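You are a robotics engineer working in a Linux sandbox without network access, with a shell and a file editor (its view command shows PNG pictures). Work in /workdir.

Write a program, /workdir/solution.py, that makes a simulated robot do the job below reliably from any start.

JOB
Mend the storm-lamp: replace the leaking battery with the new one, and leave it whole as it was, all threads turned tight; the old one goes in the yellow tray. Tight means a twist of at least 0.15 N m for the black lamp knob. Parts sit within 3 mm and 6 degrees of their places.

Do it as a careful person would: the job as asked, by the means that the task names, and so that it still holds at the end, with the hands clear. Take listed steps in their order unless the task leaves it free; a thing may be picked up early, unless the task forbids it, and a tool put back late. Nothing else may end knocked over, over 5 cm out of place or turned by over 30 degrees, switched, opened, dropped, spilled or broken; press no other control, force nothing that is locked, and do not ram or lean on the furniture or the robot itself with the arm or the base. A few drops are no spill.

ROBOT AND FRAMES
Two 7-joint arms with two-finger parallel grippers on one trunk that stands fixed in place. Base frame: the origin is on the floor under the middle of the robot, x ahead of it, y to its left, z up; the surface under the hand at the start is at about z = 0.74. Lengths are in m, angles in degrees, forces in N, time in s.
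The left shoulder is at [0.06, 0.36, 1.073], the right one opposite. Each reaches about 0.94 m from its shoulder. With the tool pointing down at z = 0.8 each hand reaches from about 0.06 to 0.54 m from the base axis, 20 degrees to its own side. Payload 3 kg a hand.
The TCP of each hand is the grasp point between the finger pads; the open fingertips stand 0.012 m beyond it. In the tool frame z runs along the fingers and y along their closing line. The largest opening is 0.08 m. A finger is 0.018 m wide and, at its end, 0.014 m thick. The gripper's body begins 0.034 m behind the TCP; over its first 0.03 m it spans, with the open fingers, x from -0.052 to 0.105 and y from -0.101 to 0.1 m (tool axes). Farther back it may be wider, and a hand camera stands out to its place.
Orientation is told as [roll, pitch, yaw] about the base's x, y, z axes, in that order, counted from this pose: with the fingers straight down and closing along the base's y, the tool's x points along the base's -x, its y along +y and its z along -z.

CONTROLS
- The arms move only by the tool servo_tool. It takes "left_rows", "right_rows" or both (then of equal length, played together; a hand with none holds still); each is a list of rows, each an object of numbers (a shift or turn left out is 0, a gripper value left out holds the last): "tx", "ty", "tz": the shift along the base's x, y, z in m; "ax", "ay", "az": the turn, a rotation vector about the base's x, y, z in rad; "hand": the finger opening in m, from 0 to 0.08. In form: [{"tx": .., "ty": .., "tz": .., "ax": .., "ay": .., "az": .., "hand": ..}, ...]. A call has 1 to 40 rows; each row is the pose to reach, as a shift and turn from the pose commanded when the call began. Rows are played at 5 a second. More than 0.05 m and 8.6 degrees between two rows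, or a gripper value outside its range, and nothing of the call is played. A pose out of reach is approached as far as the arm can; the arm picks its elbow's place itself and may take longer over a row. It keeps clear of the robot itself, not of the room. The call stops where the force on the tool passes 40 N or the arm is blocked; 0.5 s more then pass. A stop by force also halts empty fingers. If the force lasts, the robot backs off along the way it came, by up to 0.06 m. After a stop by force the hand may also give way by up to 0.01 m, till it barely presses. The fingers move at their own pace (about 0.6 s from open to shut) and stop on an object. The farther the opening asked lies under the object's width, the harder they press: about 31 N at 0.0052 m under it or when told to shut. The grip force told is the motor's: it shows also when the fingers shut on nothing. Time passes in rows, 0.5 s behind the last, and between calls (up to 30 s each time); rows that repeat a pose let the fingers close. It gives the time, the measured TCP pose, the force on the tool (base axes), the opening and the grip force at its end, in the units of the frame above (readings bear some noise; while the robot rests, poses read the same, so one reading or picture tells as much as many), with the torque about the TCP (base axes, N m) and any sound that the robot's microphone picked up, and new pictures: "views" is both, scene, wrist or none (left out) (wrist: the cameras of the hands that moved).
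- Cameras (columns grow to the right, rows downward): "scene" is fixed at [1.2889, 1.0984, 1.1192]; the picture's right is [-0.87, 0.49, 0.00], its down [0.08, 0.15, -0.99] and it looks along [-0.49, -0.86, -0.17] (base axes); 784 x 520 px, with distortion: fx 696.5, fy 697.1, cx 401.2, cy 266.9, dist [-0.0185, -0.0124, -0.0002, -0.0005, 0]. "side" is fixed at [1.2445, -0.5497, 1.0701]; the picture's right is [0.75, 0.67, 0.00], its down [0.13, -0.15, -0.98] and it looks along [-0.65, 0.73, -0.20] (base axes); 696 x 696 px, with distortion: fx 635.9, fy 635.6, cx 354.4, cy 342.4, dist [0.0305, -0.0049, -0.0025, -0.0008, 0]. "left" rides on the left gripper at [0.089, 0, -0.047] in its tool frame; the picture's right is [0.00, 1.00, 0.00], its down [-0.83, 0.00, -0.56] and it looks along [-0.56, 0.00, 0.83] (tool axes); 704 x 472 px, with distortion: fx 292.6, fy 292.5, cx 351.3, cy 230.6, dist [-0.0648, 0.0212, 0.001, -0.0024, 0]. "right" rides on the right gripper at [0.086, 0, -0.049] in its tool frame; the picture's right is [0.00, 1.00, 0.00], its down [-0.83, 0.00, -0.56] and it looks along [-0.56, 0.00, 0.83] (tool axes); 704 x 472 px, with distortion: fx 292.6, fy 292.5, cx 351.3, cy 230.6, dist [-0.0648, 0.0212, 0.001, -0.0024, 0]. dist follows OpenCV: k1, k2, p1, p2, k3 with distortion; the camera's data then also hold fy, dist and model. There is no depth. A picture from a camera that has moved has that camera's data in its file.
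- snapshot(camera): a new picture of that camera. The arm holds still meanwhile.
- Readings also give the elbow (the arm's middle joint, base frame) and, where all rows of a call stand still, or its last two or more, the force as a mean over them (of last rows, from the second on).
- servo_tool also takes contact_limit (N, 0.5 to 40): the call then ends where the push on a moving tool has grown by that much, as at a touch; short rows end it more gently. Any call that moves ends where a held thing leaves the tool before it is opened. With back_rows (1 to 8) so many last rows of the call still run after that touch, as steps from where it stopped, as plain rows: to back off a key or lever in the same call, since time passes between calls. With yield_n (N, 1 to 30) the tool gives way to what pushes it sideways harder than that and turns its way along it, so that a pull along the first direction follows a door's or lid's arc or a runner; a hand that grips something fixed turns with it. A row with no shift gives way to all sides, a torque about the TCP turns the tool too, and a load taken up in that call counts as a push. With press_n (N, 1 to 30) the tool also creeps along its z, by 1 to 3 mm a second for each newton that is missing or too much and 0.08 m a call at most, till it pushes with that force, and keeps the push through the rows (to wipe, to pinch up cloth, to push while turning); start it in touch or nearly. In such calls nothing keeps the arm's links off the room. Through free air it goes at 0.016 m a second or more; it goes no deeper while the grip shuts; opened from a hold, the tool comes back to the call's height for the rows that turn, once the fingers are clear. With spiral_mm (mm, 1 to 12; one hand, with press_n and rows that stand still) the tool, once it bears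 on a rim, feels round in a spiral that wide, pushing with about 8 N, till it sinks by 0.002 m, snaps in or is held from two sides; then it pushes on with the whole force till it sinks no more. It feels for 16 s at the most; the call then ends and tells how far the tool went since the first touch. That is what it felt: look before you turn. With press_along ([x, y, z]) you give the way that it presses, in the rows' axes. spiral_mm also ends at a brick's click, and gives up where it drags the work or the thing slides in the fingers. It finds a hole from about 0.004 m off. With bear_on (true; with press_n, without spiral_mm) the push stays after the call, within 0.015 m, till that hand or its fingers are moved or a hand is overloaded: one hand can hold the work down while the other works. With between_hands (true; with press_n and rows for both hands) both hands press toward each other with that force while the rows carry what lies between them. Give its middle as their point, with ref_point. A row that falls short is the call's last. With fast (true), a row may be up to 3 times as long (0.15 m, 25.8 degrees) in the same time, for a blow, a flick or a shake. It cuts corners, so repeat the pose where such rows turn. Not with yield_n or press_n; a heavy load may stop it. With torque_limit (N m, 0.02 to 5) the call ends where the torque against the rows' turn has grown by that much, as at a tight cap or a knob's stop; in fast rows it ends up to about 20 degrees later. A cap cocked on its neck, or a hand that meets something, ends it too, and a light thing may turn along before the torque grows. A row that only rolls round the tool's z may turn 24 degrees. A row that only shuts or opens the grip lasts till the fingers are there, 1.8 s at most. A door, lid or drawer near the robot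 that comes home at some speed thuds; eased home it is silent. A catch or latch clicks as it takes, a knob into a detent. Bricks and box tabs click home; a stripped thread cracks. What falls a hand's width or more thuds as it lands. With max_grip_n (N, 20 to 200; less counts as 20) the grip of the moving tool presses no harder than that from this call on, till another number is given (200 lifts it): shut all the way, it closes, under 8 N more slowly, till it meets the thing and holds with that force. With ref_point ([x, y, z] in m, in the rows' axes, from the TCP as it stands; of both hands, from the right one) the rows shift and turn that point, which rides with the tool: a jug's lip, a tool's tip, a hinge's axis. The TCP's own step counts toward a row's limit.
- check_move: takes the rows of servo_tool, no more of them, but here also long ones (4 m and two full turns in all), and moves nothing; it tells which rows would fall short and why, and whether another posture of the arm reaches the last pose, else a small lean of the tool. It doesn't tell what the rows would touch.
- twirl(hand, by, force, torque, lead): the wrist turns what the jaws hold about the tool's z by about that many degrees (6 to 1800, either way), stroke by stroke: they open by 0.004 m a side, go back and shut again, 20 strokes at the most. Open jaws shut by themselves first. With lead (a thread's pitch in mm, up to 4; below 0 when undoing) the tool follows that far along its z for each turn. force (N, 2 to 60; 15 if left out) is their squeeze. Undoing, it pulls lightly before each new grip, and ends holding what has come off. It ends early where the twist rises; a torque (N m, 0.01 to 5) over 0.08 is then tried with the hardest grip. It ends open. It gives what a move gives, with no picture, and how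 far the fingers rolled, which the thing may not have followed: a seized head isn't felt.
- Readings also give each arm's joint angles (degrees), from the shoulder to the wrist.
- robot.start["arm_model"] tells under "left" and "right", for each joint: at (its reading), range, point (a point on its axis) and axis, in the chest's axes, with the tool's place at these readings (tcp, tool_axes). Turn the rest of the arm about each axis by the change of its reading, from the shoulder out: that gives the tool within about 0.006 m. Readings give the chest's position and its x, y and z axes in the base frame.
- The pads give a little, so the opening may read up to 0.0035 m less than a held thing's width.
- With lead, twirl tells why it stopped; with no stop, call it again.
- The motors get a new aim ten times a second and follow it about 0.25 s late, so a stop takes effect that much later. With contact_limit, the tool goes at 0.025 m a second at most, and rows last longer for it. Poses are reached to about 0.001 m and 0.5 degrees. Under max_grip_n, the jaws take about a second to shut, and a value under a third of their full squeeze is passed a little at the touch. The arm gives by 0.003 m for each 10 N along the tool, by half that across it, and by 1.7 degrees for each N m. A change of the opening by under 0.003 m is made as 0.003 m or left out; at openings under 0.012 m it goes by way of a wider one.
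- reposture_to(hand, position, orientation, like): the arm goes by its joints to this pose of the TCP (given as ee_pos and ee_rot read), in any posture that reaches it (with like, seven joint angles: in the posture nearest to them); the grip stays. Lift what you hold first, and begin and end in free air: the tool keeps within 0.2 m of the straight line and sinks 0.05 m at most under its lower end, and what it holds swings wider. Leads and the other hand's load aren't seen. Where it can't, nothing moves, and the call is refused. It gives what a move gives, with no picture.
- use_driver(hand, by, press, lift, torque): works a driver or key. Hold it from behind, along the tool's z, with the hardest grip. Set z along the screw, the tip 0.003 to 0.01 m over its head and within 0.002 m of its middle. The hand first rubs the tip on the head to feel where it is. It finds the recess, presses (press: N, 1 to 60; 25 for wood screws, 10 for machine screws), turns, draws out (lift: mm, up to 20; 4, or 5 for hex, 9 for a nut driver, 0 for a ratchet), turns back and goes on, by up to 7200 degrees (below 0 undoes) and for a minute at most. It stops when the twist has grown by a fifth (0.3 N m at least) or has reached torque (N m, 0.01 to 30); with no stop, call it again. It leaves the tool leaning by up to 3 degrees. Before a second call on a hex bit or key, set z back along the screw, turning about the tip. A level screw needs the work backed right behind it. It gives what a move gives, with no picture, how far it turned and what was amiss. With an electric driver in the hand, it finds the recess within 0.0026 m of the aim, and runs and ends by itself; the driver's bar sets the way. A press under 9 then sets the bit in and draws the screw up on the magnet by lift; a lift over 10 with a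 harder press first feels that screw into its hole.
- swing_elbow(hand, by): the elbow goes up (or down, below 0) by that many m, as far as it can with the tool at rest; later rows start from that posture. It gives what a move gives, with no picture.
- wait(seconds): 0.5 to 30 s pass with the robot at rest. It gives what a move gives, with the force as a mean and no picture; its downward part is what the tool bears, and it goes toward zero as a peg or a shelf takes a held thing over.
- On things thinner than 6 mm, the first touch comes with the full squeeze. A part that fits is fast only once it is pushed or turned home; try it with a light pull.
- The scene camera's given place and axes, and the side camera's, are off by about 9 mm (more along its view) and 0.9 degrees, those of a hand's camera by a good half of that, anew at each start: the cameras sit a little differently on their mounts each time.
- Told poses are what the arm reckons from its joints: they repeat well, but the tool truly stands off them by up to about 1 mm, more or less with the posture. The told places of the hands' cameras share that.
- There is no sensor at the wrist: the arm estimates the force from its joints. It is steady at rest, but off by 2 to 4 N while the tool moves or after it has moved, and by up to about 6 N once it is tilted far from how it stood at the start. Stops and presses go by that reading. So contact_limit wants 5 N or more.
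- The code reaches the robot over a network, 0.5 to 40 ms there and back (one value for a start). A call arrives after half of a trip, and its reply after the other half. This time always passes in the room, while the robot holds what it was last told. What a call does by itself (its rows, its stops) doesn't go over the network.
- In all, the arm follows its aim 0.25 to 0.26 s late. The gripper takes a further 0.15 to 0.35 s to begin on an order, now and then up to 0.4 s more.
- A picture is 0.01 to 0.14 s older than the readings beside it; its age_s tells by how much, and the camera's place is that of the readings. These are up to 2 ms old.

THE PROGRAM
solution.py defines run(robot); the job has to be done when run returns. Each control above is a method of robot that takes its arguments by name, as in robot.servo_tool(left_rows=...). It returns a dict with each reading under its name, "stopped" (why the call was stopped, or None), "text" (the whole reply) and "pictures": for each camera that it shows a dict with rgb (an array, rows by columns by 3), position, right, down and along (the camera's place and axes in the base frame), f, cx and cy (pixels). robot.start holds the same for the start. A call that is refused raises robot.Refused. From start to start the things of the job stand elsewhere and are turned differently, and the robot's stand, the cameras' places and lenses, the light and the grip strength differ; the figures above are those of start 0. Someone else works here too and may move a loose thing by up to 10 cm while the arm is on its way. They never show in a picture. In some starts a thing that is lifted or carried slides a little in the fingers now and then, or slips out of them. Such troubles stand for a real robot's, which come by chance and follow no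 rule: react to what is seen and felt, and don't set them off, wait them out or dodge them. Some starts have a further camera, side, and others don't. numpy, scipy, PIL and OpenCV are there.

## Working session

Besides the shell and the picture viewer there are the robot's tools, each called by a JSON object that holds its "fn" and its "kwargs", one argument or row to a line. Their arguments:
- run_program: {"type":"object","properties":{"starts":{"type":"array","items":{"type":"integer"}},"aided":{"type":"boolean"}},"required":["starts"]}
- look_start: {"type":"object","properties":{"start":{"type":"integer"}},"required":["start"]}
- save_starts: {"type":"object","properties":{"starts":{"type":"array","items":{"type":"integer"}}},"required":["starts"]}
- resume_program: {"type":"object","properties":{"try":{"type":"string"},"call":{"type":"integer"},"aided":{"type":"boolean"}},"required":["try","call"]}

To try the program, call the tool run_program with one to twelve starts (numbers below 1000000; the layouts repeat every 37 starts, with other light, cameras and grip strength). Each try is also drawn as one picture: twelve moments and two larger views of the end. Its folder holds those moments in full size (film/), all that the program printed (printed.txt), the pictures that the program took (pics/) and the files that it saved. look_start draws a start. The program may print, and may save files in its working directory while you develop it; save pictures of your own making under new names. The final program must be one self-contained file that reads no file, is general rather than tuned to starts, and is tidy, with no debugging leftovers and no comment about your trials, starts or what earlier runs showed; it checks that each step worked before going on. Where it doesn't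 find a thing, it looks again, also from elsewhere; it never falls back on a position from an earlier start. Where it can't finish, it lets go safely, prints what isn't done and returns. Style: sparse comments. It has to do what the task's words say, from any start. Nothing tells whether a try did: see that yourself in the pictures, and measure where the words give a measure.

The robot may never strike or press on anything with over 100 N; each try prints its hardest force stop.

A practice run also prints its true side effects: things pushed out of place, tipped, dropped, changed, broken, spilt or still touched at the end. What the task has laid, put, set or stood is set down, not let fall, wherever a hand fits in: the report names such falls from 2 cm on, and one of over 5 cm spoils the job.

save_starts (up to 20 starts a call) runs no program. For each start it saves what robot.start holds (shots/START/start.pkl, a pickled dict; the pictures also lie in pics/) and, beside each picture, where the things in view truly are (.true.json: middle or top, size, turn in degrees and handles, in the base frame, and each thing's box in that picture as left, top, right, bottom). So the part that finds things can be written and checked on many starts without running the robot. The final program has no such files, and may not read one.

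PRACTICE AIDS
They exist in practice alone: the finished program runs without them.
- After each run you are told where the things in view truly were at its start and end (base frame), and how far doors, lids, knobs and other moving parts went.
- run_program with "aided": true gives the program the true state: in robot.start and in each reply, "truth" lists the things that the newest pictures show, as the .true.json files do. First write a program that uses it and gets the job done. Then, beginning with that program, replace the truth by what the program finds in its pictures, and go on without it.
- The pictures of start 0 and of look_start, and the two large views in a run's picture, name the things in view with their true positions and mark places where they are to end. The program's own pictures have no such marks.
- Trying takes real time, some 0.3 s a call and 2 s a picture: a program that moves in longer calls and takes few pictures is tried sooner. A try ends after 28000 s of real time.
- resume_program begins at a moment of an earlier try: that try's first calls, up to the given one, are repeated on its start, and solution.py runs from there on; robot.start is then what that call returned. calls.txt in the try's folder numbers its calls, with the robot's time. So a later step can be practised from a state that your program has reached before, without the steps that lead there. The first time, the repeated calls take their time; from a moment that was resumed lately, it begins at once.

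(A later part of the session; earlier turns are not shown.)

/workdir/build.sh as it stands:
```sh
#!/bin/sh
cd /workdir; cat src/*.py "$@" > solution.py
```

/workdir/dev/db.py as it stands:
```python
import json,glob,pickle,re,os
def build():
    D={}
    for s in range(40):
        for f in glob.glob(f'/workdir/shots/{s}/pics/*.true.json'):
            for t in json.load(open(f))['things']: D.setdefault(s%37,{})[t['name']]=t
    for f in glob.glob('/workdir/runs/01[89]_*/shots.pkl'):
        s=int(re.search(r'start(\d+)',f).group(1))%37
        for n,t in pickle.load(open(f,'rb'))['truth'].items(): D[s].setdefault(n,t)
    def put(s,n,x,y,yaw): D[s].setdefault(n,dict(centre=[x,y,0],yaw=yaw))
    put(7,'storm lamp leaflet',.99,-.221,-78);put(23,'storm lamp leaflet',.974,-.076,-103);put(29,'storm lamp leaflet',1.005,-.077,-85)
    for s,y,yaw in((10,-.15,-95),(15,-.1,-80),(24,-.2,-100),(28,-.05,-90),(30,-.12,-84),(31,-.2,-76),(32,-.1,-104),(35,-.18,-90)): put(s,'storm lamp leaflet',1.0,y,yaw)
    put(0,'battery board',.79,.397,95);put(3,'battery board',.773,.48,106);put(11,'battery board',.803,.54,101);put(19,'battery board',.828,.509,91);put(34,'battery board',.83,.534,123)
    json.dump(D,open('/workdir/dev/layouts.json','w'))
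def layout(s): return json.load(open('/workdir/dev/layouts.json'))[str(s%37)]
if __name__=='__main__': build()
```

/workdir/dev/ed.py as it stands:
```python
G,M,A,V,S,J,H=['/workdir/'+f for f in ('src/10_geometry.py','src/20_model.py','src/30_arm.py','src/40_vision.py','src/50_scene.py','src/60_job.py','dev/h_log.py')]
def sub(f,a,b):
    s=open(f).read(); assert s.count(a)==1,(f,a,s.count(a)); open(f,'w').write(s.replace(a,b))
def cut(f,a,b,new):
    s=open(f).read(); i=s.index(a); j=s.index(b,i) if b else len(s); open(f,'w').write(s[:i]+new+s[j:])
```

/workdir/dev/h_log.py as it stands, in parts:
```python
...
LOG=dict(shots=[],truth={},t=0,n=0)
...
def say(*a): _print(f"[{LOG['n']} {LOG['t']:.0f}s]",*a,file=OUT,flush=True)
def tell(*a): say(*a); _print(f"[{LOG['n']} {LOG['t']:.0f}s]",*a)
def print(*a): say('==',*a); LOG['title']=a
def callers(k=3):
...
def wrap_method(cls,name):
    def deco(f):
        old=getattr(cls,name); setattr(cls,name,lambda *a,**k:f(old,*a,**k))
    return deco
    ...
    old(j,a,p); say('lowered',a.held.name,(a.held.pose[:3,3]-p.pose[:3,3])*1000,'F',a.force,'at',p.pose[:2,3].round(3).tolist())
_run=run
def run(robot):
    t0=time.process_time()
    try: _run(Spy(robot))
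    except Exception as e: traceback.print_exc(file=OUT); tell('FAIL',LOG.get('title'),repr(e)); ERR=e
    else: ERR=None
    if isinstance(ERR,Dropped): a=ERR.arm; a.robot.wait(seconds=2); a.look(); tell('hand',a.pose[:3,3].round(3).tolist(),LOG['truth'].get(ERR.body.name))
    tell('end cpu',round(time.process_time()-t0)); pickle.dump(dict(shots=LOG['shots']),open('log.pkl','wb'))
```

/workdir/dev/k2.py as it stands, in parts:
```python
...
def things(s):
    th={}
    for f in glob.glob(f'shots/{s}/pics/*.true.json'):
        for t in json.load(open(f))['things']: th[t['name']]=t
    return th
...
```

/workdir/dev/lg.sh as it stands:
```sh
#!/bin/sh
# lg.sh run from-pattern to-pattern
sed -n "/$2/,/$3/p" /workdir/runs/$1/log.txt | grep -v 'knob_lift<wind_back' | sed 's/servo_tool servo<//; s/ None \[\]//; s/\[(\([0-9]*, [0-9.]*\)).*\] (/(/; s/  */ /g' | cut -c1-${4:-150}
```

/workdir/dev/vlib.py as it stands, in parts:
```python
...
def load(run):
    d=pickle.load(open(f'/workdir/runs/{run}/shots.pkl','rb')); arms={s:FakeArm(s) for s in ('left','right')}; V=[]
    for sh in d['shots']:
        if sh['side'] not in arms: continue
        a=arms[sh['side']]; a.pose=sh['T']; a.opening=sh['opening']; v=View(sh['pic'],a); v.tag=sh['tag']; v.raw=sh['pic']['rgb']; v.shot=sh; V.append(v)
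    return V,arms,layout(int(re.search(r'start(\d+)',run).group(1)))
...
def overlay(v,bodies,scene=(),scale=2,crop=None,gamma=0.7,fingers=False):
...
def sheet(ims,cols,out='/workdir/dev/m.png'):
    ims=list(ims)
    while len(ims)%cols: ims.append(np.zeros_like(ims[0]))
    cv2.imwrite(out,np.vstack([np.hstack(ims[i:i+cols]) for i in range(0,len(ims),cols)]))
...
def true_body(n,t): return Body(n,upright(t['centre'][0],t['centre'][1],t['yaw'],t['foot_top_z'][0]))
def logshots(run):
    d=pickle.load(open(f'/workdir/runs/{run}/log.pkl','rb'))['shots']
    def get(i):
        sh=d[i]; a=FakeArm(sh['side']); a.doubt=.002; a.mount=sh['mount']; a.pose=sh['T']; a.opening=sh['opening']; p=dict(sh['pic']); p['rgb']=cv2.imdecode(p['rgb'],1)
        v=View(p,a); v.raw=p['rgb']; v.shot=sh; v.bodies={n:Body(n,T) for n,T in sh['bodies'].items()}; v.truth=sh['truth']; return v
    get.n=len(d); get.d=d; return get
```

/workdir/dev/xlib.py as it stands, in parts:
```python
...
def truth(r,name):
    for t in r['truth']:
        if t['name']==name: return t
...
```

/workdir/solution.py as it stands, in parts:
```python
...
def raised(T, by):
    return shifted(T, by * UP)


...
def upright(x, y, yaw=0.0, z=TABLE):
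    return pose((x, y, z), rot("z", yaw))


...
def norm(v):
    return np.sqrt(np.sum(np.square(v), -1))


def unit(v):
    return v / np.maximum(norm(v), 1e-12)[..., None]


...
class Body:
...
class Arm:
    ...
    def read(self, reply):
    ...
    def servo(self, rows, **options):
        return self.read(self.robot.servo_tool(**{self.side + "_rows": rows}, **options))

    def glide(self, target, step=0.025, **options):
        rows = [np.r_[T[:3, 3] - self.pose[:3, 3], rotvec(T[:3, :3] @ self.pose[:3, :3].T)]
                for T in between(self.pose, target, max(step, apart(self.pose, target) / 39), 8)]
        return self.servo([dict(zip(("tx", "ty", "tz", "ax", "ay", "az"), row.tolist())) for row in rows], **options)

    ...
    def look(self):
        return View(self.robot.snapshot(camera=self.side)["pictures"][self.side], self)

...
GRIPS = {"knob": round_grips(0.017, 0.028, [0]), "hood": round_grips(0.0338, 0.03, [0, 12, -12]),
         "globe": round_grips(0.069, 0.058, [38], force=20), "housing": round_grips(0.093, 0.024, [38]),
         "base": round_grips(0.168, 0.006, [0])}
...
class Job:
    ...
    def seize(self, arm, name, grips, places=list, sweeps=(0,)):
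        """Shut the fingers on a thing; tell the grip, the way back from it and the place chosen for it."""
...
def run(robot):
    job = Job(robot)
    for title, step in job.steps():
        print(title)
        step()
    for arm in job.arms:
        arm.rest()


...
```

{"fn": "run_program", "kwargs": {
  "starts": [38,39,40,41,42,43,48,49,56,62],
  "aided": true
}}

```text
start 38: the program ran to its end; ended at 915 s after 595 calls; force stops 0; side effects: none; picture: runs/034_start38/film.png
truly, at the start (base frame, m): storm lamp base middle [0.765, 0.169, 0.831], turned 157.0 degrees; new battery middle [0.724, 0.32, 0.757], turned 49.0 degrees; red lamp housing middle [0.765, 0.169, 0.816], turned 157.0 degrees; frosted lamp globe middle [0.765, 0.169, 0.845], turned 157.0 degrees; red lamp hood middle [0.765, 0.169, 0.893], turned 157.0 degrees; black lamp knob middle [0.765, 0.169, 0.923], turned 157.0 degrees; scrap top [0.765, -0.222, 0.744], turned 80.0 degrees; small orange t-shirt middle [0.588, -0.296, 0.773], its own corners (two of the hem, then the upper outer ends) [[0.653, -0.29, 0.741], [0.605, -0.294, 0.741], [0.555, -0.196, 0.741], [0.642, -0.369, 0.741]], the middle of its top edge [0.508, -0.283, 0.742], 19% lying open; storm lamp leaflet middle [0.546, 0.057, 0.873], turned 85.0 degrees; yellow tray middle [0.765, -0.222, 0.751], turned 80.0 degrees; battery board middle [0.854, 0.379, 0.744], turned 102.0 degrees
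truly, at the end (base frame, m): storm lamp base middle [0.773, 0.169, 0.831], turned 155.0 degrees; new battery middle [0.751, 0.179, 0.783], turned 155.0 degrees; red lamp housing middle [0.773, 0.169, 0.816], turned 152.0 degrees; frosted lamp globe middle [0.774, 0.169, 0.845], turned 153.0 degrees; red lamp hood middle [0.773, 0.169, 0.893], turned 154.0 degrees; black lamp knob middle [0.773, 0.169, 0.923], turned -106.0 degrees; leaking battery middle [0.762, -0.221, 0.761], turned -85.0 degrees; scrap top [0.765, -0.222, 0.744], turned 80.0 degrees
[588 903s] tight ['0.10', '0.14', '0.31', '0.40', '0.33']
[595 915s] end cpu 50

start 39: the program ran to its end; ended at 321 s after 185 calls; force stops 0; side effects: sl base is still touched; picture: runs/034_start39/film.png
truly, at the start (base frame, m): storm lamp base middle [0.833, 0.165, 0.831], turned 108.0 degrees; new battery middle [0.761, 0.295, 0.757], turned -1.0 degrees; red lamp housing middle [0.833, 0.165, 0.816], turned 108.0 degrees; frosted lamp globe middle [0.833, 0.165, 0.845], turned 108.0 degrees; red lamp hood middle [0.833, 0.165, 0.893], turned 108.0 degrees; black lamp knob middle [0.833, 0.165, 0.923], turned 108.0 degrees; scrap top [0.83, -0.161, 0.744], turned 107.0 degrees; small orange t-shirt middle [0.588, -0.246, 0.773], its own corners (two of the hem, then the upper outer ends) [[0.653, -0.24, 0.741], [0.605, -0.244, 0.741], [0.555, -0.146, 0.741], [0.642, -0.319, 0.741]], the middle of its top edge [0.508, -0.233, 0.742], 19% lying open; storm lamp leaflet middle [0.572, 0.126, 0.873], turned 89.0 degrees; yellow tray middle [0.83, -0.161, 0.751], turned 107.0 degrees
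truly, at the end (base frame, m): storm lamp base middle [0.832, 0.164, 0.831], turned 109.0 degrees; new battery middle [0.761, 0.295, 0.757], turned -1.0 degrees; red lamp housing middle [0.832, 0.164, 0.816], turned 110.0 degrees; frosted lamp globe middle [0.52, 0.439, 0.777], turned 109.0 degrees; red lamp hood middle [0.659, 0.58, 0.757], turned 109.0 degrees; black lamp knob middle [0.639, 0.438, 0.752], turned 106.0 degrees; scrap top [0.83, -0.161, 0.744], turned 107.0 degrees; storm lamp leaflet middle [0.572, 0.126, 0.873], turned 89.0 degrees; battery board middle [0.806, 0.442, 0.744], turned 80.0 degrees; yellow tray middle [0.83, -0.161, 0.751], turned 107.0 degrees
[183 318s] FAIL ('taking the housing off',) Dropped('the housing slipped out of the fingers')
[185 320s] hand [0.833, 0.164, 0.888] {'name': 'red lamp housing', 'centre': [0.832, 0.164, 0.816], 'size': [0.11, 0.11, 0.1], 'yaw': 110.0, 'tilt': 0, 'foot_top_z': [0.766, 0.866]}
[185 320s] end cpu 25

start 40: the program ran to its end; ended at 474 s after 269 calls; force stops 0; side effects: sl leaked is still touched; picture: runs/034_start40/film.png
truly, at the start (base frame, m): storm lamp base middle [0.776, 0.103, 0.831], turned 100.0 degrees; new battery middle [0.721, 0.542, 0.762], turned 28.0 degrees; red lamp housing middle [0.776, 0.103, 0.816], turned 100.0 degrees; frosted lamp globe middle [0.776, 0.103, 0.845], turned 100.0 degrees; red lamp hood middle [0.776, 0.103, 0.893], turned 100.0 degrees; black lamp knob middle [0.776, 0.103, 0.923], turned 100.0 degrees; scrap top [0.838, -0.077, 0.744], turned 104.0 degrees; small orange t-shirt middle [0.588, -0.146, 0.773], its own corners (two of the hem, then the upper outer ends) [[0.653, -0.14, 0.741], [0.605, -0.144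, 0.741], [0.555, -0.046, 0.741], [0.642, -0.219, 0.741]], the middle of its top edge [0.508, -0.133, 0.742], 19% lying open; storm lamp leaflet middle [0.561, 0.201, 0.873], turned 88.0 degrees; yellow tray middle [0.838, -0.077, 0.751], turned 104.0 degrees; battery board middle [0.773, 0.48, 0.744], turned 106.0 degrees
truly, at the end (base frame, m): storm lamp base middle [0.776, 0.103, 0.831], turned 101.0 degrees; new battery middle [0.721, 0.542, 0.762], turned 28.0 degrees; red lamp housing middle [0.5, 0.74, 0.79], turned 101.0 degrees; frosted lamp globe middle [0.661, 0.679, 0.777], turned 100.0 degrees; red lamp hood middle [0.561, 0.561, 0.757], turned 101.0 degrees; black lamp knob middle [0.761, 0.281, 0.752], turned 52.0 degrees; leaking battery middle [0.834, -0.075, 0.821], turned -135.0 degrees; scrap top [0.838, -0.077, 0.744], turned 104.0 degrees; yellow tray middle [0.838, -0.077, 0.751], turned 104.0 degrees; small orange t-shirt middle [0.588, -0.146, 0.773], its own corners (two of the hem, then the upper outer ends) [[0.653, -0.14, 0.741], [0.605, -0.144, 0.741], [0.555, -0.046, 0.741], [0.642, -0.219, 0.741]], the middle of its top edge [0.508, -0.133, 0.742], 19% lying open; storm lamp leaflet middle [0.561, 0.201, 0.873], turned 88.0 degrees
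[269 474s] FAIL ('putting the old battery in the tray',) Trouble("the right arm can't reach [ 0.8 -0.1  0.8]")
[269 474s] end cpu 33

start 41: the program ran to its end; ended at 813 s after 512 calls; force stops 0; side effects: none; picture: runs/034_start41/film.png
truly, at the start (base frame, m): storm lamp base middle [0.689, 0.227, 0.831], turned 95.0 degrees; new battery middle [0.737, 0.442, 0.762], turned 113.0 degrees; red lamp housing middle [0.689, 0.227, 0.816], turned 95.0 degrees; frosted lamp globe middle [0.689, 0.227, 0.845], turned 95.0 degrees; red lamp hood middle [0.689, 0.227, 0.893], turned 95.0 degrees; black lamp knob middle [0.689, 0.227, 0.923], turned 95.0 degrees; scrap top [0.768, -0.141, 0.744], turned 110.0 degrees; small orange t-shirt middle [0.588, -0.246, 0.773], its own corners (two of the hem, then the upper outer ends) [[0.653, -0.24, 0.741], [0.605, -0.244, 0.741], [0.555, -0.146, 0.741], [0.642, -0.319, 0.741]], the middle of its top edge [0.508, -0.233, 0.742], 19% lying open; storm lamp leaflet middle [0.5, 0.189, 0.873], turned 88.0 degrees; yellow tray middle [0.768, -0.141, 0.751], turned 110.0 degrees
truly, at the end (base frame, m): storm lamp base middle [0.691, 0.228, 0.831], turned 93.0 degrees; new battery middle [0.691, 0.251, 0.783], turned 93.0 degrees; red lamp housing middle [0.692, 0.227, 0.816], turned 91.0 degrees; frosted lamp globe middle [0.692, 0.227, 0.845], turned 91.0 degrees; red lamp hood middle [0.692, 0.228, 0.893], turned 92.0 degrees; black lamp knob middle [0.691, 0.228, 0.923], turned 71.0 degrees; leaking battery middle [0.767, -0.142, 0.761], turned -85.0 degrees; scrap top [0.768, -0.141, 0.744], turned 110.0 degrees
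[505 801s] tight ['0.15', '0.23', '0.22', '0.50']
[512 814s] end cpu 43

start 42: the program ran to its end; ended at 461 s after 270 calls; force stops 0; side effects: none; picture: runs/034_start42/film.png
truly, at the start (base frame, m): storm lamp base middle [0.816, 0.254, 0.831], turned 101.0 degrees; new battery middle [0.845, 0.403, 0.762], turned -138.0 degrees; red lamp housing middle [0.816, 0.254, 0.816], turned 101.0 degrees; frosted lamp globe middle [0.816, 0.254, 0.845], turned 101.0 degrees; red lamp hood middle [0.816, 0.254, 0.893], turned 101.0 degrees; black lamp knob middle [0.816, 0.254, 0.923], turned 101.0 degrees; scrap top [0.829, -0.077, 0.744], turned 98.0 degrees; storm lamp leaflet middle [0.615, 0.325, 0.873], turned 87.0 degrees; small orange t-shirt middle [0.638, -0.146, 0.773], its own corners (two of the hem, then the upper outer ends) [[0.703, -0.14, 0.741], [0.655, -0.144, 0.741], [0.605, -0.046, 0.741], [0.692, -0.219, 0.741]], the middle of its top edge [0.558, -0.133, 0.742], 19% lying open; battery board middle [0.811, 0.456, 0.744], turned 63.0 degrees
truly, at the end (base frame, m): storm lamp base middle [0.817, 0.253, 0.831], turned 112.0 degrees; new battery middle [0.893, 0.383, 0.757], turned -146.0 degrees; red lamp housing middle [0.8, 0.1, 0.79], turned 101.0 degrees; frosted lamp globe middle [0.521, 0.66, 0.777], turned 102.0 degrees; red lamp hood middle [0.66, 0.719, 0.757], turned 103.0 degrees; black lamp knob middle [0.7, 0.018, 0.752], turned 55.0 degrees; leaking battery middle [0.827, -0.078, 0.761], turned 83.0 degrees; scrap top [0.829, -0.077, 0.744], turned 98.0 degrees; battery board middle [0.811, 0.456, 0.744], turned 63.0 degrees; storm lamp leaflet middle [0.615, 0.325, 0.873], turned 87.0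 degrees
[270 461s] FAIL ('putting the new battery in',) Trouble("the left arm can't move the new battery where it has to go")
[270 461s] end cpu 31

start 43: the program ran to its end; ended at 848 s after 506 calls; force stops 0; side effects: none; picture: runs/034_start43/film.png
truly, at the start (base frame, m): storm lamp base middle [0.759, 0.147, 0.831], turned 111.0 degrees; new battery middle [0.861, 0.323, 0.757], turned 74.0 degrees; red lamp housing middle [0.759, 0.147, 0.816], turned 111.0 degrees; frosted lamp globe middle [0.759, 0.147, 0.845], turned 111.0 degrees; red lamp hood middle [0.759, 0.147, 0.893], turned 111.0 degrees; black lamp knob middle [0.759, 0.147, 0.923], turned 111.0 degrees; scrap top [0.812, -0.148, 0.744], turned 103.0 degrees; storm lamp leaflet middle [0.552, 0.157, 0.873], turned 85.0 degrees; small orange t-shirt middle [0.588, -0.246, 0.773], its own corners (two of the hem, then the upper outer ends) [[0.653, -0.24, 0.741], [0.605, -0.244, 0.741], [0.555, -0.146, 0.741], [0.642, -0.319, 0.741]], the middle of its top edge [0.508, -0.233, 0.742], 19% lying open; yellow tray middle [0.812, -0.148, 0.751], turned 103.0 degrees
truly, at the end (base frame, m): storm lamp base middle [0.761, 0.148, 0.831], turned 70.0 degrees; new battery middle [0.769, 0.171, 0.783], turned 70.0 degrees; red lamp housing middle [0.761, 0.149, 0.816], turned 72.0 degrees; frosted lamp globe middle [0.761, 0.149, 0.845], turned 72.0 degrees; red lamp hood middle [0.761, 0.149, 0.893], turned 72.0 degrees; black lamp knob middle [0.761, 0.148, 0.923], turned -171.0 degrees; leaking battery middle [0.812, -0.149, 0.761], turned -137.0 degrees; scrap top [0.812, -0.148, 0.744], turned 103.0 degrees
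[500 837s] tight ['0.15', '0.23', '0.33', '0.21']
[506 848s] end cpu 44

start 48: the program ran to its end; ended at 583 s after 356 calls; force stops 0; side effects: sl leaked is still touched; picture: runs/034_start48/film.png
truly, at the start (base frame, m): storm lamp base middle [0.82, 0.202, 0.831], turned 46.0 degrees; new battery middle [0.833, 0.407, 0.757], turned -159.0 degrees; red lamp housing middle [0.82, 0.202, 0.816], turned 46.0 degrees; frosted lamp globe middle [0.82, 0.202, 0.845], turned 46.0 degrees; red lamp hood middle [0.82, 0.202, 0.893], turned 46.0 degrees; black lamp knob middle [0.82, 0.202, 0.923], turned 46.0 degrees; scrap top [0.823, -0.082, 0.744], turned 105.0 degrees; small orange t-shirt middle [0.588, -0.146, 0.773], its own corners (two of the hem, then the upper outer ends) [[0.653, -0.14, 0.741], [0.605, -0.144, 0.741], [0.555, -0.046, 0.741], [0.642, -0.219, 0.741]], the middle of its top edge [0.508, -0.133, 0.742], 19% lying open; storm lamp leaflet middle [0.583, 0.205, 0.873], turned 78.0 degrees
truly, at the end (base frame, m): storm lamp base middle [0.823, 0.202, 0.831], turned 117.0 degrees; new battery middle [0.833, 0.407, 0.757], turned -159.0 degrees; red lamp housing middle [0.54, 0.601, 0.79], turned 48.0 degrees; frosted lamp globe middle [0.76, 0.058, 0.777], turned 42.0 degrees; red lamp hood middle [0.659, 0.68, 0.757], turned 47.0 degrees; black lamp knob middle [0.639, 0.539, 0.752], turned -48.0 degrees; leaking battery middle [0.82, -0.082, 0.803], turned -136.0 degrees; scrap top [0.823, -0.082, 0.744], turned 105.0 degrees; yellow tray middle [0.823, -0.082, 0.751], turned 105.0 degrees; small orange t-shirt middle [0.588, -0.146, 0.773], its own corners (two of the hem, then the upper outer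 ends) [[0.653, -0.14, 0.741], [0.605, -0.144, 0.741], [0.555, -0.046, 0.741], [0.642, -0.219, 0.741]], the middle of its top edge [0.508, -0.133, 0.742], 19% lying open; storm lamp leaflet middle [0.583, 0.205, 0.873], turned 78.0 degrees
[356 583s] FAIL ('putting the old battery in the tray',) Trouble('the old battery does not go into its place')
[356 583s] end cpu 32

start 49: the program ran to its end; ended at 834 s after 491 calls; force stops 0; side effects: none; picture: runs/034_start49/film.png
truly, at the start (base frame, m): storm lamp base middle [0.817, 0.128, 0.831], turned 52.0 degrees; new battery middle [0.874, 0.292, 0.757], turned 132.0 degrees; red lamp housing middle [0.817, 0.128, 0.816], turned 52.0 degrees; frosted lamp globe middle [0.817, 0.128, 0.845], turned 52.0 degrees; red lamp hood middle [0.817, 0.128, 0.893], turned 52.0 degrees; black lamp knob middle [0.817, 0.128, 0.923], turned 52.0 degrees; scrap top [0.801, -0.144, 0.744], turned 84.0 degrees; small orange t-shirt middle [0.588, -0.246, 0.773], its own corners (two of the hem, then the upper outer ends) [[0.653, -0.24, 0.741], [0.605, -0.244, 0.741], [0.555, -0.146, 0.741], [0.642, -0.319, 0.741]], the middle of its top edge [0.508, -0.233, 0.742], 19% lying open; storm lamp leaflet middle [0.539, 0.152, 0.873], turned 105.0 degrees; yellow tray middle [0.801, -0.144, 0.751], turned 84.0 degrees; battery board middle [0.776, 0.369, 0.744], turned 100.0 degrees
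truly, at the end (base frame, m): storm lamp base middle [0.818, 0.124, 0.831], turned 40.0 degrees; new battery middle [0.836, 0.139, 0.783], turned 40.0 degrees; red lamp housing middle [0.818, 0.124, 0.816], turned 41.0 degrees; frosted lamp globe middle [0.818, 0.125, 0.845], turned 36.0 degrees; red lamp hood middle [0.818, 0.124, 0.893], turned 39.0 degrees; black lamp knob middle [0.818, 0.124, 0.923], turned 150.0 degrees; leaking battery middle [0.8, -0.144, 0.761], turned -157.0 degrees; scrap top [0.801, -0.144, 0.744], turned 84.0 degrees
[484 820s] tight ['0.13', '0.16', '0.43', '0.36', '0.53']
[491 834s] end cpu 46

start 56: the program ran to its end; ended at 449 s after 260 calls; force stops 0; side effects: none; picture: runs/034_start56/film.png
truly, at the start (base frame, m): storm lamp base middle [0.854, 0.3, 0.831], turned 133.0 degrees; new battery middle [0.911, 0.435, 0.757], turned 62.0 degrees; red lamp housing middle [0.854, 0.3, 0.816], turned 133.0 degrees; frosted lamp globe middle [0.854, 0.3, 0.845], turned 133.0 degrees; red lamp hood middle [0.854, 0.3, 0.893], turned 133.0 degrees; black lamp knob middle [0.854, 0.3, 0.923], turned 133.0 degrees; scrap top [0.833, -0.144, 0.744], turned 112.0 degrees; small orange t-shirt middle [0.638, -0.196, 0.773], its own corners (two of the hem, then the upper outer ends) [[0.703, -0.19, 0.741], [0.655, -0.194, 0.741], [0.605, -0.096, 0.741], [0.692, -0.269, 0.741]], the middle of its top edge [0.558, -0.183, 0.742], 19% lying open; storm lamp leaflet middle [0.535, 0.245, 0.873], turned 94.0 degrees; yellow tray middle [0.833, -0.144, 0.751], turned 112.0 degrees
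truly, at the end (base frame, m): storm lamp base middle [0.854, 0.3, 0.831], turned 135.0 degrees; new battery middle [0.916, 0.398, 0.753], turned 170.0 degrees; red lamp housing middle [0.641, 0.601, 0.79], turned 135.0 degrees; frosted lamp globe middle [0.7, 0.44, 0.777], turned -134.0 degrees; red lamp hood middle [0.741, 0.16, 0.757], turned 131.0 degrees; black lamp knob middle [0.722, 0.28, 0.752], turned -91.0 degrees; leaking battery middle [0.834, -0.145, 0.761], turned 98.0 degrees; scrap top [0.833, -0.144, 0.744], turned 112.0 degrees; battery board middle [0.828, 0.509, 0.744], turned 91.0 degrees; storm lamp leaflet middle [0.535, 0.245, 0.873], turned 94.0 degrees
[258 446s] FAIL ('putting the new battery in',) Dropped('the new battery slipped out of the fingers')
[260 449s] hand [0.896, 0.393, 0.919] {'name': 'new battery', 'centre': [0.916, 0.398, 0.753], 'size': [0.026, 0.04, 0.034], 'yaw': 170.0, 'tilt': 90, 'foot_top_z': [0.74, 0.766]}
[260 449s] end cpu 33

start 62: the program ran to its end; ended at 659 s after 373 calls; force stops 0; side effects: none; picture: runs/034_start62/film.png
truly, at the start (base frame, m): storm lamp base middle [0.845, 0.21, 0.831], turned 134.0 degrees; new battery middle [0.814, 0.374, 0.765], turned -126.0 degrees; red lamp housing middle [0.845, 0.21, 0.816], turned 134.0 degrees; frosted lamp globe middle [0.845, 0.21, 0.845], turned 134.0 degrees; red lamp hood middle [0.845, 0.21, 0.893], turned 134.0 degrees; black lamp knob middle [0.845, 0.21, 0.923], turned 134.0 degrees; scrap top [0.802, -0.177, 0.744], turned 120.0 degrees; storm lamp leaflet middle [0.564, 0.138, 0.873], turned 98.0 degrees; small orange t-shirt middle [0.588, -0.246, 0.773], its own corners (two of the hem, then the upper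 outer ends) [[0.653, -0.24, 0.741], [0.605, -0.244, 0.741], [0.555, -0.146, 0.741], [0.642, -0.319, 0.741]], the middle of its top edge [0.508, -0.233, 0.742], 19% lying open; battery board middle [0.807, 0.436, 0.744], turned 68.0 degrees; yellow tray middle [0.802, -0.177, 0.751], turned 120.0 degrees
truly, at the end (base frame, m): storm lamp base middle [0.847, 0.211, 0.831], turned 137.0 degrees; new battery middle [0.83, 0.227, 0.783], turned 137.0 degrees; red lamp housing middle [0.847, 0.21, 0.816], turned 135.0 degrees; frosted lamp globe middle [0.848, 0.21, 0.845], turned 138.0 degrees; red lamp hood middle [0.847, 0.21, 0.893], turned 138.0 degrees; black lamp knob middle [0.721, 0.239, 0.752], turned 177.0 degrees; leaking battery middle [0.794, -0.18, 0.761], turned 179.0 degrees; scrap top [0.802, -0.177, 0.744], turned 120.0 degrees; storm lamp leaflet middle [0.564, 0.138, 0.873], turned 98.0 degrees; battery board middle [0.807, 0.436, 0.744], turned 68.0 degrees
[373 659s] FAIL ('tightening the knob',) Trouble("the left arm can't move the knob where it has to go")
[373 659s] end cpu 44
```

```bash
cd /workdir
grep -h REFUSED runs/034_*/log.txt | wc -l; dev/lg.sh 034_start39 'taking the housing' 'Traceback' 200; tail -7 runs/034_start39/calls.txt | tr '\n' ';'; echo;  dev/lg.sh 034_start56 'putting the new' 'Traceback' 200; tail -8 runs/034_start56/calls.txt | tr '\n' ';'; echo; dev/lg.sh 034_start42 'putting the new' 'Traceback' 200; echo; dev/lg.sh 034_start40 'putting the old' 'Traceback' 300 | tail -8; echo; dev/lg.sh 034_start48 'putting the old' 'Traceback' 300 | tail -6
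```

```text
0
[173 298s] == taking the housing off
[177 305s] #31 track<seize moved 0.7 housing [ 0.5 -0.2 0. ] yaw -109 tilt 0.0/0 (101, 0.72)
[180 314s] #32 confirm True moved 0.4 housing [0.2 0.1 0. ] yaw -109 tilt 0.0/0 [(120, 0.93)]
[182 316s] grasp True 0.0235 0.024
[183 318s] glide<feel_way<withdraw row 8 (left hand): the held thing left the tool [] [0.8329, 0.1645, 0.8878] [0.3, 38.0, 120.0] F [-2.9, 0.1, -1.9] Tz 0.6 o 0.0058 
Traceback (most recent call last):
[183 318s] FAIL ('taking the housing off',) Dropped('the housing slipped out of the fingers')
[185 320s] hand [0.833, 0.164, 0.888] {'name': 'red lamp housing', 'centre': [0.832, 0.164, 0.816], 'size': [0.11, 0.11, 0.1], 'yaw': 110.0, 'tilt': 0, 'foot_top_z': [0.766, 0.866]}
[185 320s] end cpu 25
179 313.7 s servo_tool;180 313.7 s snapshot;181 314.5 s servo_tool;182 315.8 s servo_tool;183 318.0 s servo_tool;184 320.5 s wait;185 320.5 s snapshot;
[242 416s] == putting the new battery in
[251 435s] #45 track<seize moved 0.2 new battery [-0.6 0.3 -0. ] yaw -0 tilt 0.0/0 (48, 1.0)
[254 439s] #46 confirm True moved 0.1 new battery [-0.7 0.3 -0. ] yaw -0 tilt 0.0/0 [(67, 1.0)]
[256 441s] grasp True 0.026 0.026
[258 446s] reposture<travel<lower<put stopped (left hand): the held thing left the tool ['stopped (left hand): the held thing left the tool; the commanded pose is now the measured one'] [0.8962, 0.392
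Traceback (most recent call last):
[258 446s] FAIL ('putting the new battery in',) Dropped('the new battery slipped out of the fingers')
[260 449s] hand [0.896, 0.393, 0.919] {'name': 'new battery', 'centre': [0.916, 0.398, 0.753], 'size': [0.026, 0.04, 0.034], 'yaw': 170.0, 'tilt': 90, 'foot_top_z': [0.74, 0.766]}
[260 449s] end cpu 33
253 438.6 s servo_tool;254 438.6 s snapshot;255 439.4 s servo_tool;256 440.7 s servo_tool;257 443.7 s servo_tool;258 446.1 s reposture_to;259 448.6 s wait;260 448.6 s snapshot;
[261 446s] == putting the new battery in
[270 461s] #48 track<seize moved 51.9 new battery [-3.2 2. -0. ] yaw 179 tilt 0.0/0 (51, 0.79)
Traceback (most recent call last):
[270 461s] FAIL ('putting the new battery in',) Trouble("the left arm can't move the new battery where it has to go")
[270 461s] end cpu 31

[257 452s] #47 track<seize moved 0.4 old battery [-0.2 0.2 -0. ] yaw -0 tilt 0.0/0 (61, 0.83)
[260 456s] #48 confirm True moved 0.3 old battery [ 0. -0. -0.] yaw -0 tilt 0.0/0 [(84, 0.83)]
[262 458s] grasp True 0.0401 0.04
[269 474s] #49 hold [-1.4 -0.1 0.3] [-0.2 -1.3 -0. ] old battery [1.4 1.7 0.4] yaw -0 tilt 1.0/0 [(81, 0.94)]
[269 474s] #49 track<lower moved 18.5 tray [10.9 -9.3 0. ] yaw -90 tilt 0.0/0 (53, 0.51)
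Traceback (most recent call last):
[269 474s] FAIL ('putting the old battery in the tray',) Trouble("the right arm can't reach [ 0.8 -0.1 0.8]")
[269 474s] end cpu 33

[353 578s] glide<feel_way<lower row 10 (right hand): CONTACT [] [0.8225, -0.0828, 0.7863] [0.0, -15.1, 43.4] F [-1.2, -0.4, 2.1] Tz 0.08 o 0.039 
[354 580s] glide<feel_way<lower row 2 (right hand): CONTACT [] [0.8213, -0.0831, 0.7863] [0.0, -15.1, 43.4] F [-0.4, -0.7, 1.9] Tz 0.11 o 0.039 
[355 581s] glide<feel_way<lower row 2 (right hand): CONTACT [] [0.8218, -0.083, 0.7863] [0.0, -15.2, 43.4] F [-0.7, -1.0, 1.6] Tz 0.06 o 0.039 
Traceback (most recent call last):
[356 583s] FAIL ('putting the old battery in the tray',) Trouble('the old battery does not go into its place')
[356 583s] end cpu 32
```

```bash
cd /workdir; grep -h ' hold ' runs/034_*/log.txt | awk '{$1="";$2="";$3="";$4=""; print}' | sed 's/  */ /g; s/yaw.*tilt//' | cut -c1-90 | awk '{print}' | grep -E '\[[^]]*(-?[2-9]\.|[1-9][0-9]\.)[^]]*\] \[' | head -20; echo; grep lift runs/034_start43/log.txt | awk '{print $4,$6,$7}' | tr '\n' ' '; grep -h twist runs/034_start{38,41,43,49}/log.txt | cut -c1-200; for s in 38 41 43 49 62; do echo $s $(grep -c 'hold' runs/034_start$s/log.txt) $(grep -c confirm runs/034_start$s/log.txt) $(grep -c 'confirm False' runs/034_start$s/log.txt) $(grep -c 'NOT FOUND' runs/034_start$s/log.txt); done
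```

```text
 [2. 0.5 0.5] [0.1 0.5 0. ] knob [-0.4 1.3 1. ]  0.6/1 [(46, 0.71)]
 [ 0.5 2.2 -0.7] [-2. -0.2 -0. ] old battery [ 1.4 -0.1 -0.9]  2.1/1 [(49, 0.8)]
 [ 2.3 -1.2 0.2] [-0. 0.4 -0. ] knob [1.3 2.1 0.9]  0.4/0 [(46, 0.65)]
 [-0.1 1.6 -2.5] [-0.8 -0.8 0. ] globe [-0.6 1.8 -2. ]  1.1/0 [(117, 0.56)]
 [2.2 1.2 1.6] [ 0. 0.3 -0. ] knob [1.3 0.8 1.9]  0.6/0 [(48, 0.67)]
 [-0.3 -2.3 -0.6] [-0.3 -0.1 -0. ] old battery [-1.8 -0.4 -0.3]  0.5/0 [(59, 0.89)]
 [ 0.7 -2. -1.6] [-1.1 0.1 0. ] old battery [ 0.2 0.9 -1.1]  1.0/0 [(67, 0.98)]
 [2.3 0.7 1. ] [-0.2 0.3 -0. ] knob [1.4 1. 1.5]  0.6/0 [(49, 0.7)]
 [ 2.7 -0.4 0.4] [-0.1 0.4 -0. ] knob [1.4 1. 1.3]  0.5/0 [(42, 0.67)]
 [ 0.8 2.8 -1.8] [0.5 0.1 0. ] old battery [-0.7 0.9 -1.6]  0.4/0 [(56, 0.91)]
 [ 2.2 0. -0.9] [-0. 0. 0.] knob [-0.5 0.5 1.3]  0.1/0 [(37, 0.66)]
 [-4.1 0. -0.9] [-0.1 -0.3 -0. ] old battery [ 9.3 0.3 -0.9]  0.2/0 [(54, 0.71)]
 [ 2.9 0.4 -1.2] [ 0.1 -0.5 -0. ] new battery [-2.4 -0.6 -1.1]  0.6/0 [(66, 0.85)]

0.51 21.0) (111.0, 1.72 -69.0) (111.0, 2.29 -159.0) (111.0, 3.67 111.0) (111.0, 4.18 21.0) (111.0, 6.49 -69.0) (111.0, 5.96 -158.0) (111.0, 6.17 112.0) (112.0, 6.79 22.0) (112.0, 5.22 -52.0) (107.0, 4.13 38.0) (90.0, 4.33 128.0) (72.0, 2.82 -143.0) (71.0, 2.22 -52.0) (71.0, 1.75 38.0) (71.0, 1.21 130.0) (70.0, 0.30 -141.0) (70.0, [549 856s] twist False idle 0.00 0.09 0.22 0.20 0.14 0.22 0.15 0.04 0.06 0.13 0.09 -0.05 -0.01 0.12 0.02 0.09 0.04 -0.09 0.10 0.06 0.04 -0.04 0.12 0.02 -0.01 0.11 z 0.927
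[577 890s] twist False idle 0.00 0.03 -0.06 -0.01 0.18 -0.01 0.12 0.19 0.03 0.06 0.04 -0.01 0.02 0.13 0.01 0.04 0.08 0.03 0.08 0.05 0.10 0.09 0.06 z 0.927
[588 903s] twist True idle 0.00 0.10 0.14 0.31 0.40 0.33 z 0.9278
[466 755s] twist False idle -0.11 -0.11 0.12 -0.17 0.00 -0.05 -0.03 0.01 0.00 0.03 0.11 0.19 -0.05 -0.03 -0.05 0.18 0.01 0.21 0.02 -0.17 -0.08 0.03 0.01 -0.03 z 0.928
[495 789s] twist False idle -0.11 -0.11 0.23 -0.10 0.02 0.01 -0.06 -0.04 -0.05 0.13 -0.11 0.03 0.13 -0.08 -0.04 -0.07 0.09 0.11 -0.01 0.04 0.05 0.05 0.17 0.17 z 0.9291
[505 801s] twist True idle -0.11 0.15 0.23 0.22 0.50 z 0.9274
[460 789s] twist False idle -0.04 0.07 0.17 -0.04 0.03 0.03 0.02 -0.11 0.12 0.02 0.05 0.09 -0.04 0.10 0.14 -0.01 0.15 0.11 0.04 0.21 0.14 -0.04 0.15 -0.10 z 0.9288
[490 824s] twist False idle -0.04 0.24 0.24 0.11 0.01 -0.04 -0.04 -0.08 0.15 0.04 -0.04 0.15 0.08 -0.05 0.08 0.15 -0.04 -0.04 0.05 0.05 -0.14 -0.12 0.01 0.07 0.15 z 0.9279
[500 837s] twist True idle -0.04 0.15 0.23 0.33 0.21 z 0.9278
[484 820s] twist True idle -0.03 -0.09 0.13 0.16 0.43 0.36 0.53 z 0.9289
38 24 14 0 0
41 16 12 0 0
43 13 12 0 0
49 12 15 1 0
62 11 11 0 0
```

```bash
cd /workdir; dev/lg.sh 034_start48 'putting the old' 'Traceback' 170 | sed -n '8,22p'; grep -h 'track<lower.* tray\|track<put.*old batt' runs/034_*/log.txt | cut -c1-130 | awk 'NR<=40' | uniq -f5 | head -24; cd dev; cat > t1.py <<'E'
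from vlib import *
ims=[]
g=logshots('034_start40'); v=g(49); ims.append(overlay(v,[true_body('tray',v.truth['tray'])],[v.bodies['old battery']],scale=1.3))
g=logshots('034_start48'); v=g(g.n-1); ims.append(overlay(v,[v.bodies['tray']],[v.bodies['old battery']],scale=1.3))
sheet(ims,2)
E
python t1.py
```

```text
[245 427s] #43 track<put moved 0.6 old battery [ 0.5 0.7 -0. ] yaw 0 tilt 0.0/0 (78, 0.88)
[255 443s] #44 track<seize moved 1.1 old battery [-0.6 0.6 -0. ] yaw 1 tilt 0.0/0 (60, 0.81)
[258 447s] #45 confirm True moved 1.6 old battery [ 1. 0.3 -0. ] yaw 1 tilt 0.0/0 [(58, 0.6)]
[260 450s] grasp True 0.0402 0.04
[266 463s] #46 hold [-0. 0. -0.] [ 0. 0. -0.] old battery [ 1.2 -0.6 17.9] yaw -0 tilt 0.2/0 [(33, 0.34)]
[266 463s] #46 track<lower moved 3.8 tray [ 0.1 -2. 0. ] yaw 0 tilt 0.0/0 (51, 0.48)
[268 466s] glide<feel_way<lower row 10 (right hand): CONTACT [] [0.8239, -0.0841, 0.7867] [-0.2, -15.0, 45.4] F [-1.4, -0.6, 2.2] Tz 0.13 o 0.039 
[273 471s] #47 hold [-0. 0. -0.] [ 0. 0. -0.] old battery [ 0.7 -0.1 18.1] yaw -1 tilt 0.1/0 [(36, 0.37)]
[273 471s] #47 track<lower moved 1.4 tray [ 1.5 -2.2 0. ] yaw -1 tilt 0.0/0 (46, 0.41)
[275 475s] glide<feel_way<lower row 10 (right hand): CONTACT [] [0.825, -0.0839, 0.7867] [0.0, -15.3, 44.0] F [-2.1, -0.1, 0.3] Tz 0.01 o 0.039 
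[280 480s] #48 hold [-0. 0. -0.] [ 0. 0. -0.] old battery [ 1.3 -1.1 17.4] yaw 0 tilt 0.1/0 [(35, 0.36)]
[280 480s] #48 track<lower moved 7.6 tray [-6. -3.7 -0. ] yaw 0 tilt 0.0/0 (49, 0.43)
[282 484s] glide<feel_way<lower row 10 (right hand): CONTACT [] [0.8179, -0.0854, 0.7865] [0.0, -14.9, 45.0] F [-0.8, 0.1, 2.2] Tz 0.14 o 0.039 
[287 489s] #49 hold [-0. 0. -0.] [ 0. 0. -0.] old battery [ 0.6 -0.5 18.2] yaw -1 tilt 0.3/0 [(35, 0.36)]
[287 489s] #49 track<lower moved 1.4 tray [-7.2 -4.3 0. ] yaw 0 tilt 0.0/0 (54, 0.5)
[240 405s] #43 track<put  moved 2.2 old battery [0.  1.2 0. ] yaw -2 tilt 0.0/0 (66, 0.75)
[257 435s] #46 track<lower  moved 23.6 tray [ 15.8 -14.7  -0. ] yaw 90 tilt 0.0/0 (53, 0.65)
[259 438s] #47 track<lower  moved 18.0 tray [ 0.2 -5.6 -0. ] yaw -0 tilt 0.0/0 (55, 0.66)
[261 441s] #48 track<lower  moved 6.1 tray [-0.6  0.4 -0. ] yaw -1 tilt 0.0/0 (51, 0.55)
[267 450s] #49 track<put  moved 1.9 old battery [ 0.6 -0.5 -0. ] yaw -0 tilt 0.0/0 (51, 1.0)
[247 435s] #46 track<put  moved 0.9 old battery [-0.6  0.3 -0. ] yaw 3 tilt 0.0/0 (78, 0.84)
[269 474s] #49 track<lower  moved 18.5 tray [10.9 -9.3  0. ] yaw -90 tilt 0.0/0 (53, 0.51)
[220 377s] #40 track<put  moved 1.3 old battery [-0.1 -0.1  0. ] yaw 0 tilt 0.0/0 (83, 0.91)
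[238 408s] #43 track<lower  moved 1.2 tray [-3.1 -0.6  0. ] yaw -0 tilt 0.0/0 (76, 0.92)
[244 417s] #44 track<put  moved 1.0 old battery [-1.2 -0.1 -0. ] yaw 0 tilt 0.0/0 (45, 0.91)
[238 408s] #43 track<put  moved 1.7 old battery [-1.4  1.1  0. ] yaw -0 tilt 0.0/0 (66, 0.8)
[255 436s] #46 track<lower  moved 3.9 tray [-1.6 -0.4  0. ] yaw 0 tilt 0.0/0 (52, 0.54)
[261 446s] #47 track<put  moved 3.1 old battery [-2.6  1.5  0. ] yaw -0 tilt 0.0/0 (39, 0.71)
[225 386s] #40 track<put  moved 1.6 old battery [0.6 0.5 0. ] yaw 5 tilt 0.0/0 (65, 0.78)
[248 426s] #44 track<lower  moved 4.8 tray [ 1.3 -0.9  0. ] yaw -0 tilt 0.0/0 (84, 0.83)
[256 438s] #45 track<put  moved 0.8 old battery [2.  0.5 0. ] yaw 180 tilt 0.0/0 (52, 0.89)
[245 427s] #43 track<put  moved 0.6 old battery [ 0.5  0.7 -0. ] yaw 0 tilt 0.0/0 (78, 0.88)
[266 463s] #46 track<lower  moved 3.8 tray [ 0.1 -2.   0. ] yaw 0 tilt 0.0/0 (51, 0.48)
[273 471s] #47 track<lower  moved 1.4 tray [ 1.5 -2.2  0. ] yaw -1 tilt 0.0/0 (46, 0.41)
[280 480s] #48 track<lower  moved 7.6 tray [-6.  -3.7 -0. ] yaw 0 tilt 0.0/0 (49, 0.43)
[287 489s] #49 track<lower  moved 1.4 tray [-7.2 -4.3  0. ] yaw 0 tilt 0.0/0 (54, 0.5)
[293 497s] #50 track<lower  moved 2.2 tray [-5.2 -3.6  0. ] yaw -0 tilt 0.0/0 (45, 0.43)
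[299 506s] #51 track<lower  moved 2.0 tray [-7.1 -4.   0. ] yaw 0 tilt 0.0/0 (52, 0.47)
[305 514s] #52 track<lower  moved 0.1 tray [-7.2 -4.1  0. ] yaw 0 tilt 0.0/0 (52, 0.48)
```

View /workdir/dev/m.png

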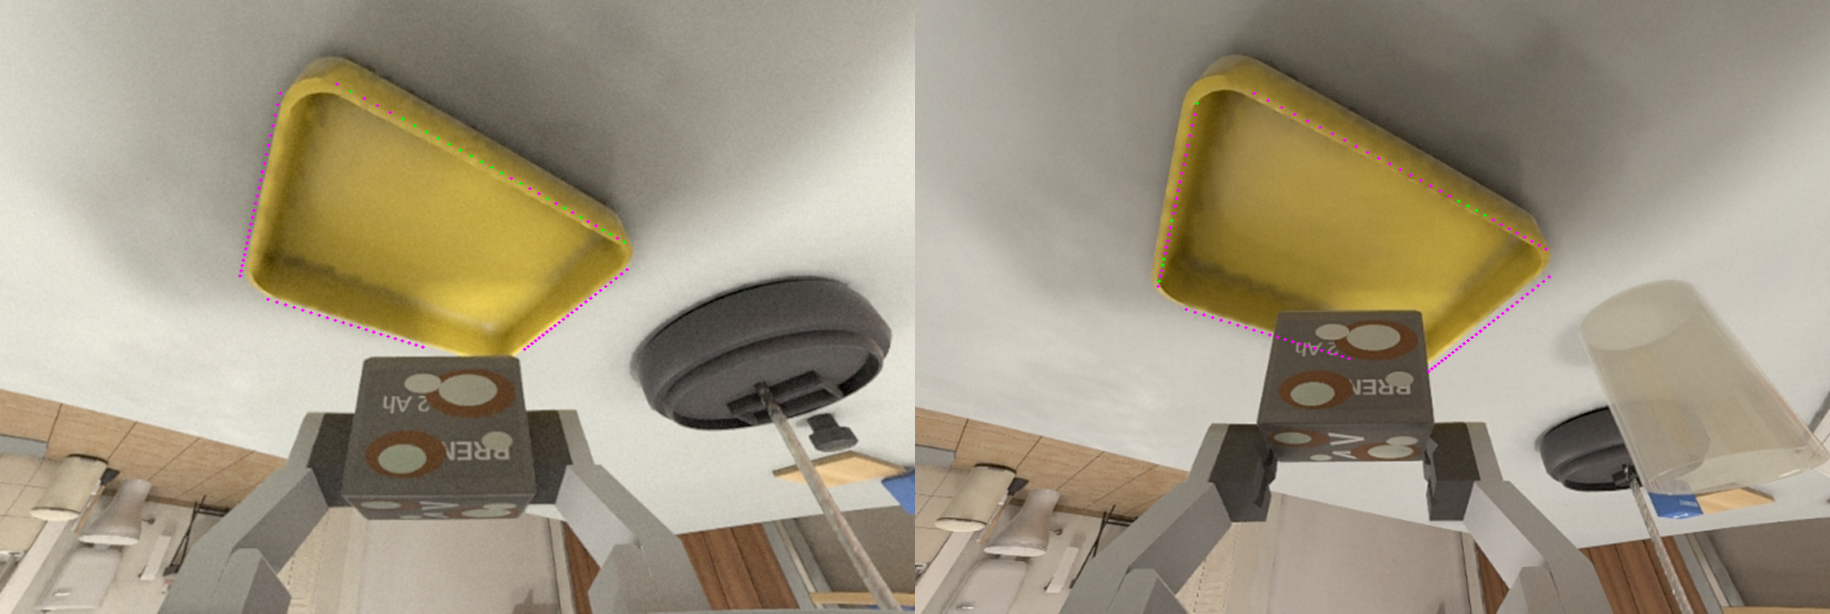

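```bash
cd /workdir/dev
cat > e.py <<'E'
from ed import *
sub(H,"_run=run\n","""STATES={}
def freeze(j):
    rs=[j.robot]+[a.robot for a in j.arms]; j.robot=None
    for a in j.arms: a.robot=None
    try: return pickle.dumps(dict(scene={k:v for k,v in vars(j.scene).items() if k!='bodies'},bodies={n:b.pose for n,b in j.things.items()},near=j.near and j.near.side,arms=[dict(mount=a.mount,doubt=a.doubt,held=a.held and a.held.name,in_hand=getattr(a,'in_hand',None),held_width=getattr(a,'held_width',None)) for a in j.arms],job={k:v for k,v in vars(j).items() if k not in('robot','scene','things','arms','near') and not isinstance(v,Place)}))
    finally:
        j.robot=rs[0]
        for a in j.arms: a.robot=rs[0]
def thaw(j,blob):
    d=pickle.loads(blob); vars(j.scene).update(d['scene']); j.things.update({n:Body(n,T) for n,T in d['bodies'].items()}); vars(j).update(d['job'])
    for a,s in zip(j.arms,d['arms']):
        vars(a).update(s); a.held=a.held and j.things[a.held]
        if a.side==d['near']: j.near=a
RESUME=None
@wrap_method(Job,'steps')
def w_steps(old,j):
    LOG['job']=j; steps=list(old(j)); first=0
    if RESUME:
        import base64,zlib; first=RESUME[0]; thaw(j,zlib.decompress(base64.b64decode(RESUME[1])))
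    def logged(i,title,step):
        def go():
            if i not in STATES: STATES[i]=(LOG['n'],title,freeze(j))
            say('==',title); LOG['title']=title; return step()
        return go
    return [(t,logged(i,t,s)) for i,(t,s) in enumerate(steps) if i>=first]
_run=run
""")
sub(H,"pickle.dump(dict(shots=LOG['shots']),","pickle.dump(dict(shots=LOG['shots'],states=STATES),")
sub(H,"def print(*a): say('==',*a); LOG['title']=a","def print(*a): tell(*a)")
sub(J,"        print(title)\n","")
E
python e.py; cat > res.py <<'E'
"""res.py run step [extra.py]: build solution.py that goes on from that step; prints the call to resume at"""
import sys,pickle,base64,zlib,subprocess
st=pickle.load(open(f'/workdir/runs/{sys.argv[1]}/log.pkl','rb'))['states']; i=int(sys.argv[2]); n,title,blob=st[i]
subprocess.run(['./build.sh','dev/h_log.py'],cwd='/workdir')
with open('/workdir/solution.py','a') as f:
    f.write(f'\nRESUME=({i},{base64.b64encode(zlib.compress(blob))!r})\n')
    for x in sys.argv[3:]: f.write(open('/workdir/dev/'+x).read())
print('call',n,title)
E
cat > x_drop.py <<'E'

_steps=Job.steps
def drop_test(j):
    arm=j.near; rng=np.random.default_rng(1)
    for name in ('hood','housing','globe','knob'):
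        b=j.things[name]; res=[]
        for k in range(7):
            try: grip,here,_=j.seize(arm,name,GRIPS[name])
            except Trouble as e: res.append(str(e)); break
            h=(.19,.12,.19,.26,.06,.19,.12)[k]; x0=b.xy
            arm.glide(raised(arm.pose,h)); v=unit(np.array([.68,.45*arm.outward])-x0)*.008
            arm.servo([{'tx':float(v[0]*i),'ty':float(v[1]*i),'hand':min(arm.opening+.003,.08)} for i in range(1,5)]); arm.robot.wait(seconds=3); arm.look()
            t=LOG['truth'].get(name)
            if not t:
                arm.robot.snapshot(camera='scene'); t=LOG['truth'].get(name)
            if not t: res.append((h,'gone')); break
            res.append((h,t['tilt'],int(1000*norm(np.array(t['centre'][:2])-x0)),t['foot_top_z'][0]))
            b.pose=upright(*t['centre'][:2])
            if t['tilt']>10: break
        tell(name,res)
def steps(j):
    s=_steps(j); return s[:6]+[('drop',lambda:drop_test(j))]
Job.steps=steps
E
cd ..; ./build.sh dev/h_log.py; cat dev/x_drop.py >> solution.py
```

```text
(no output)
```

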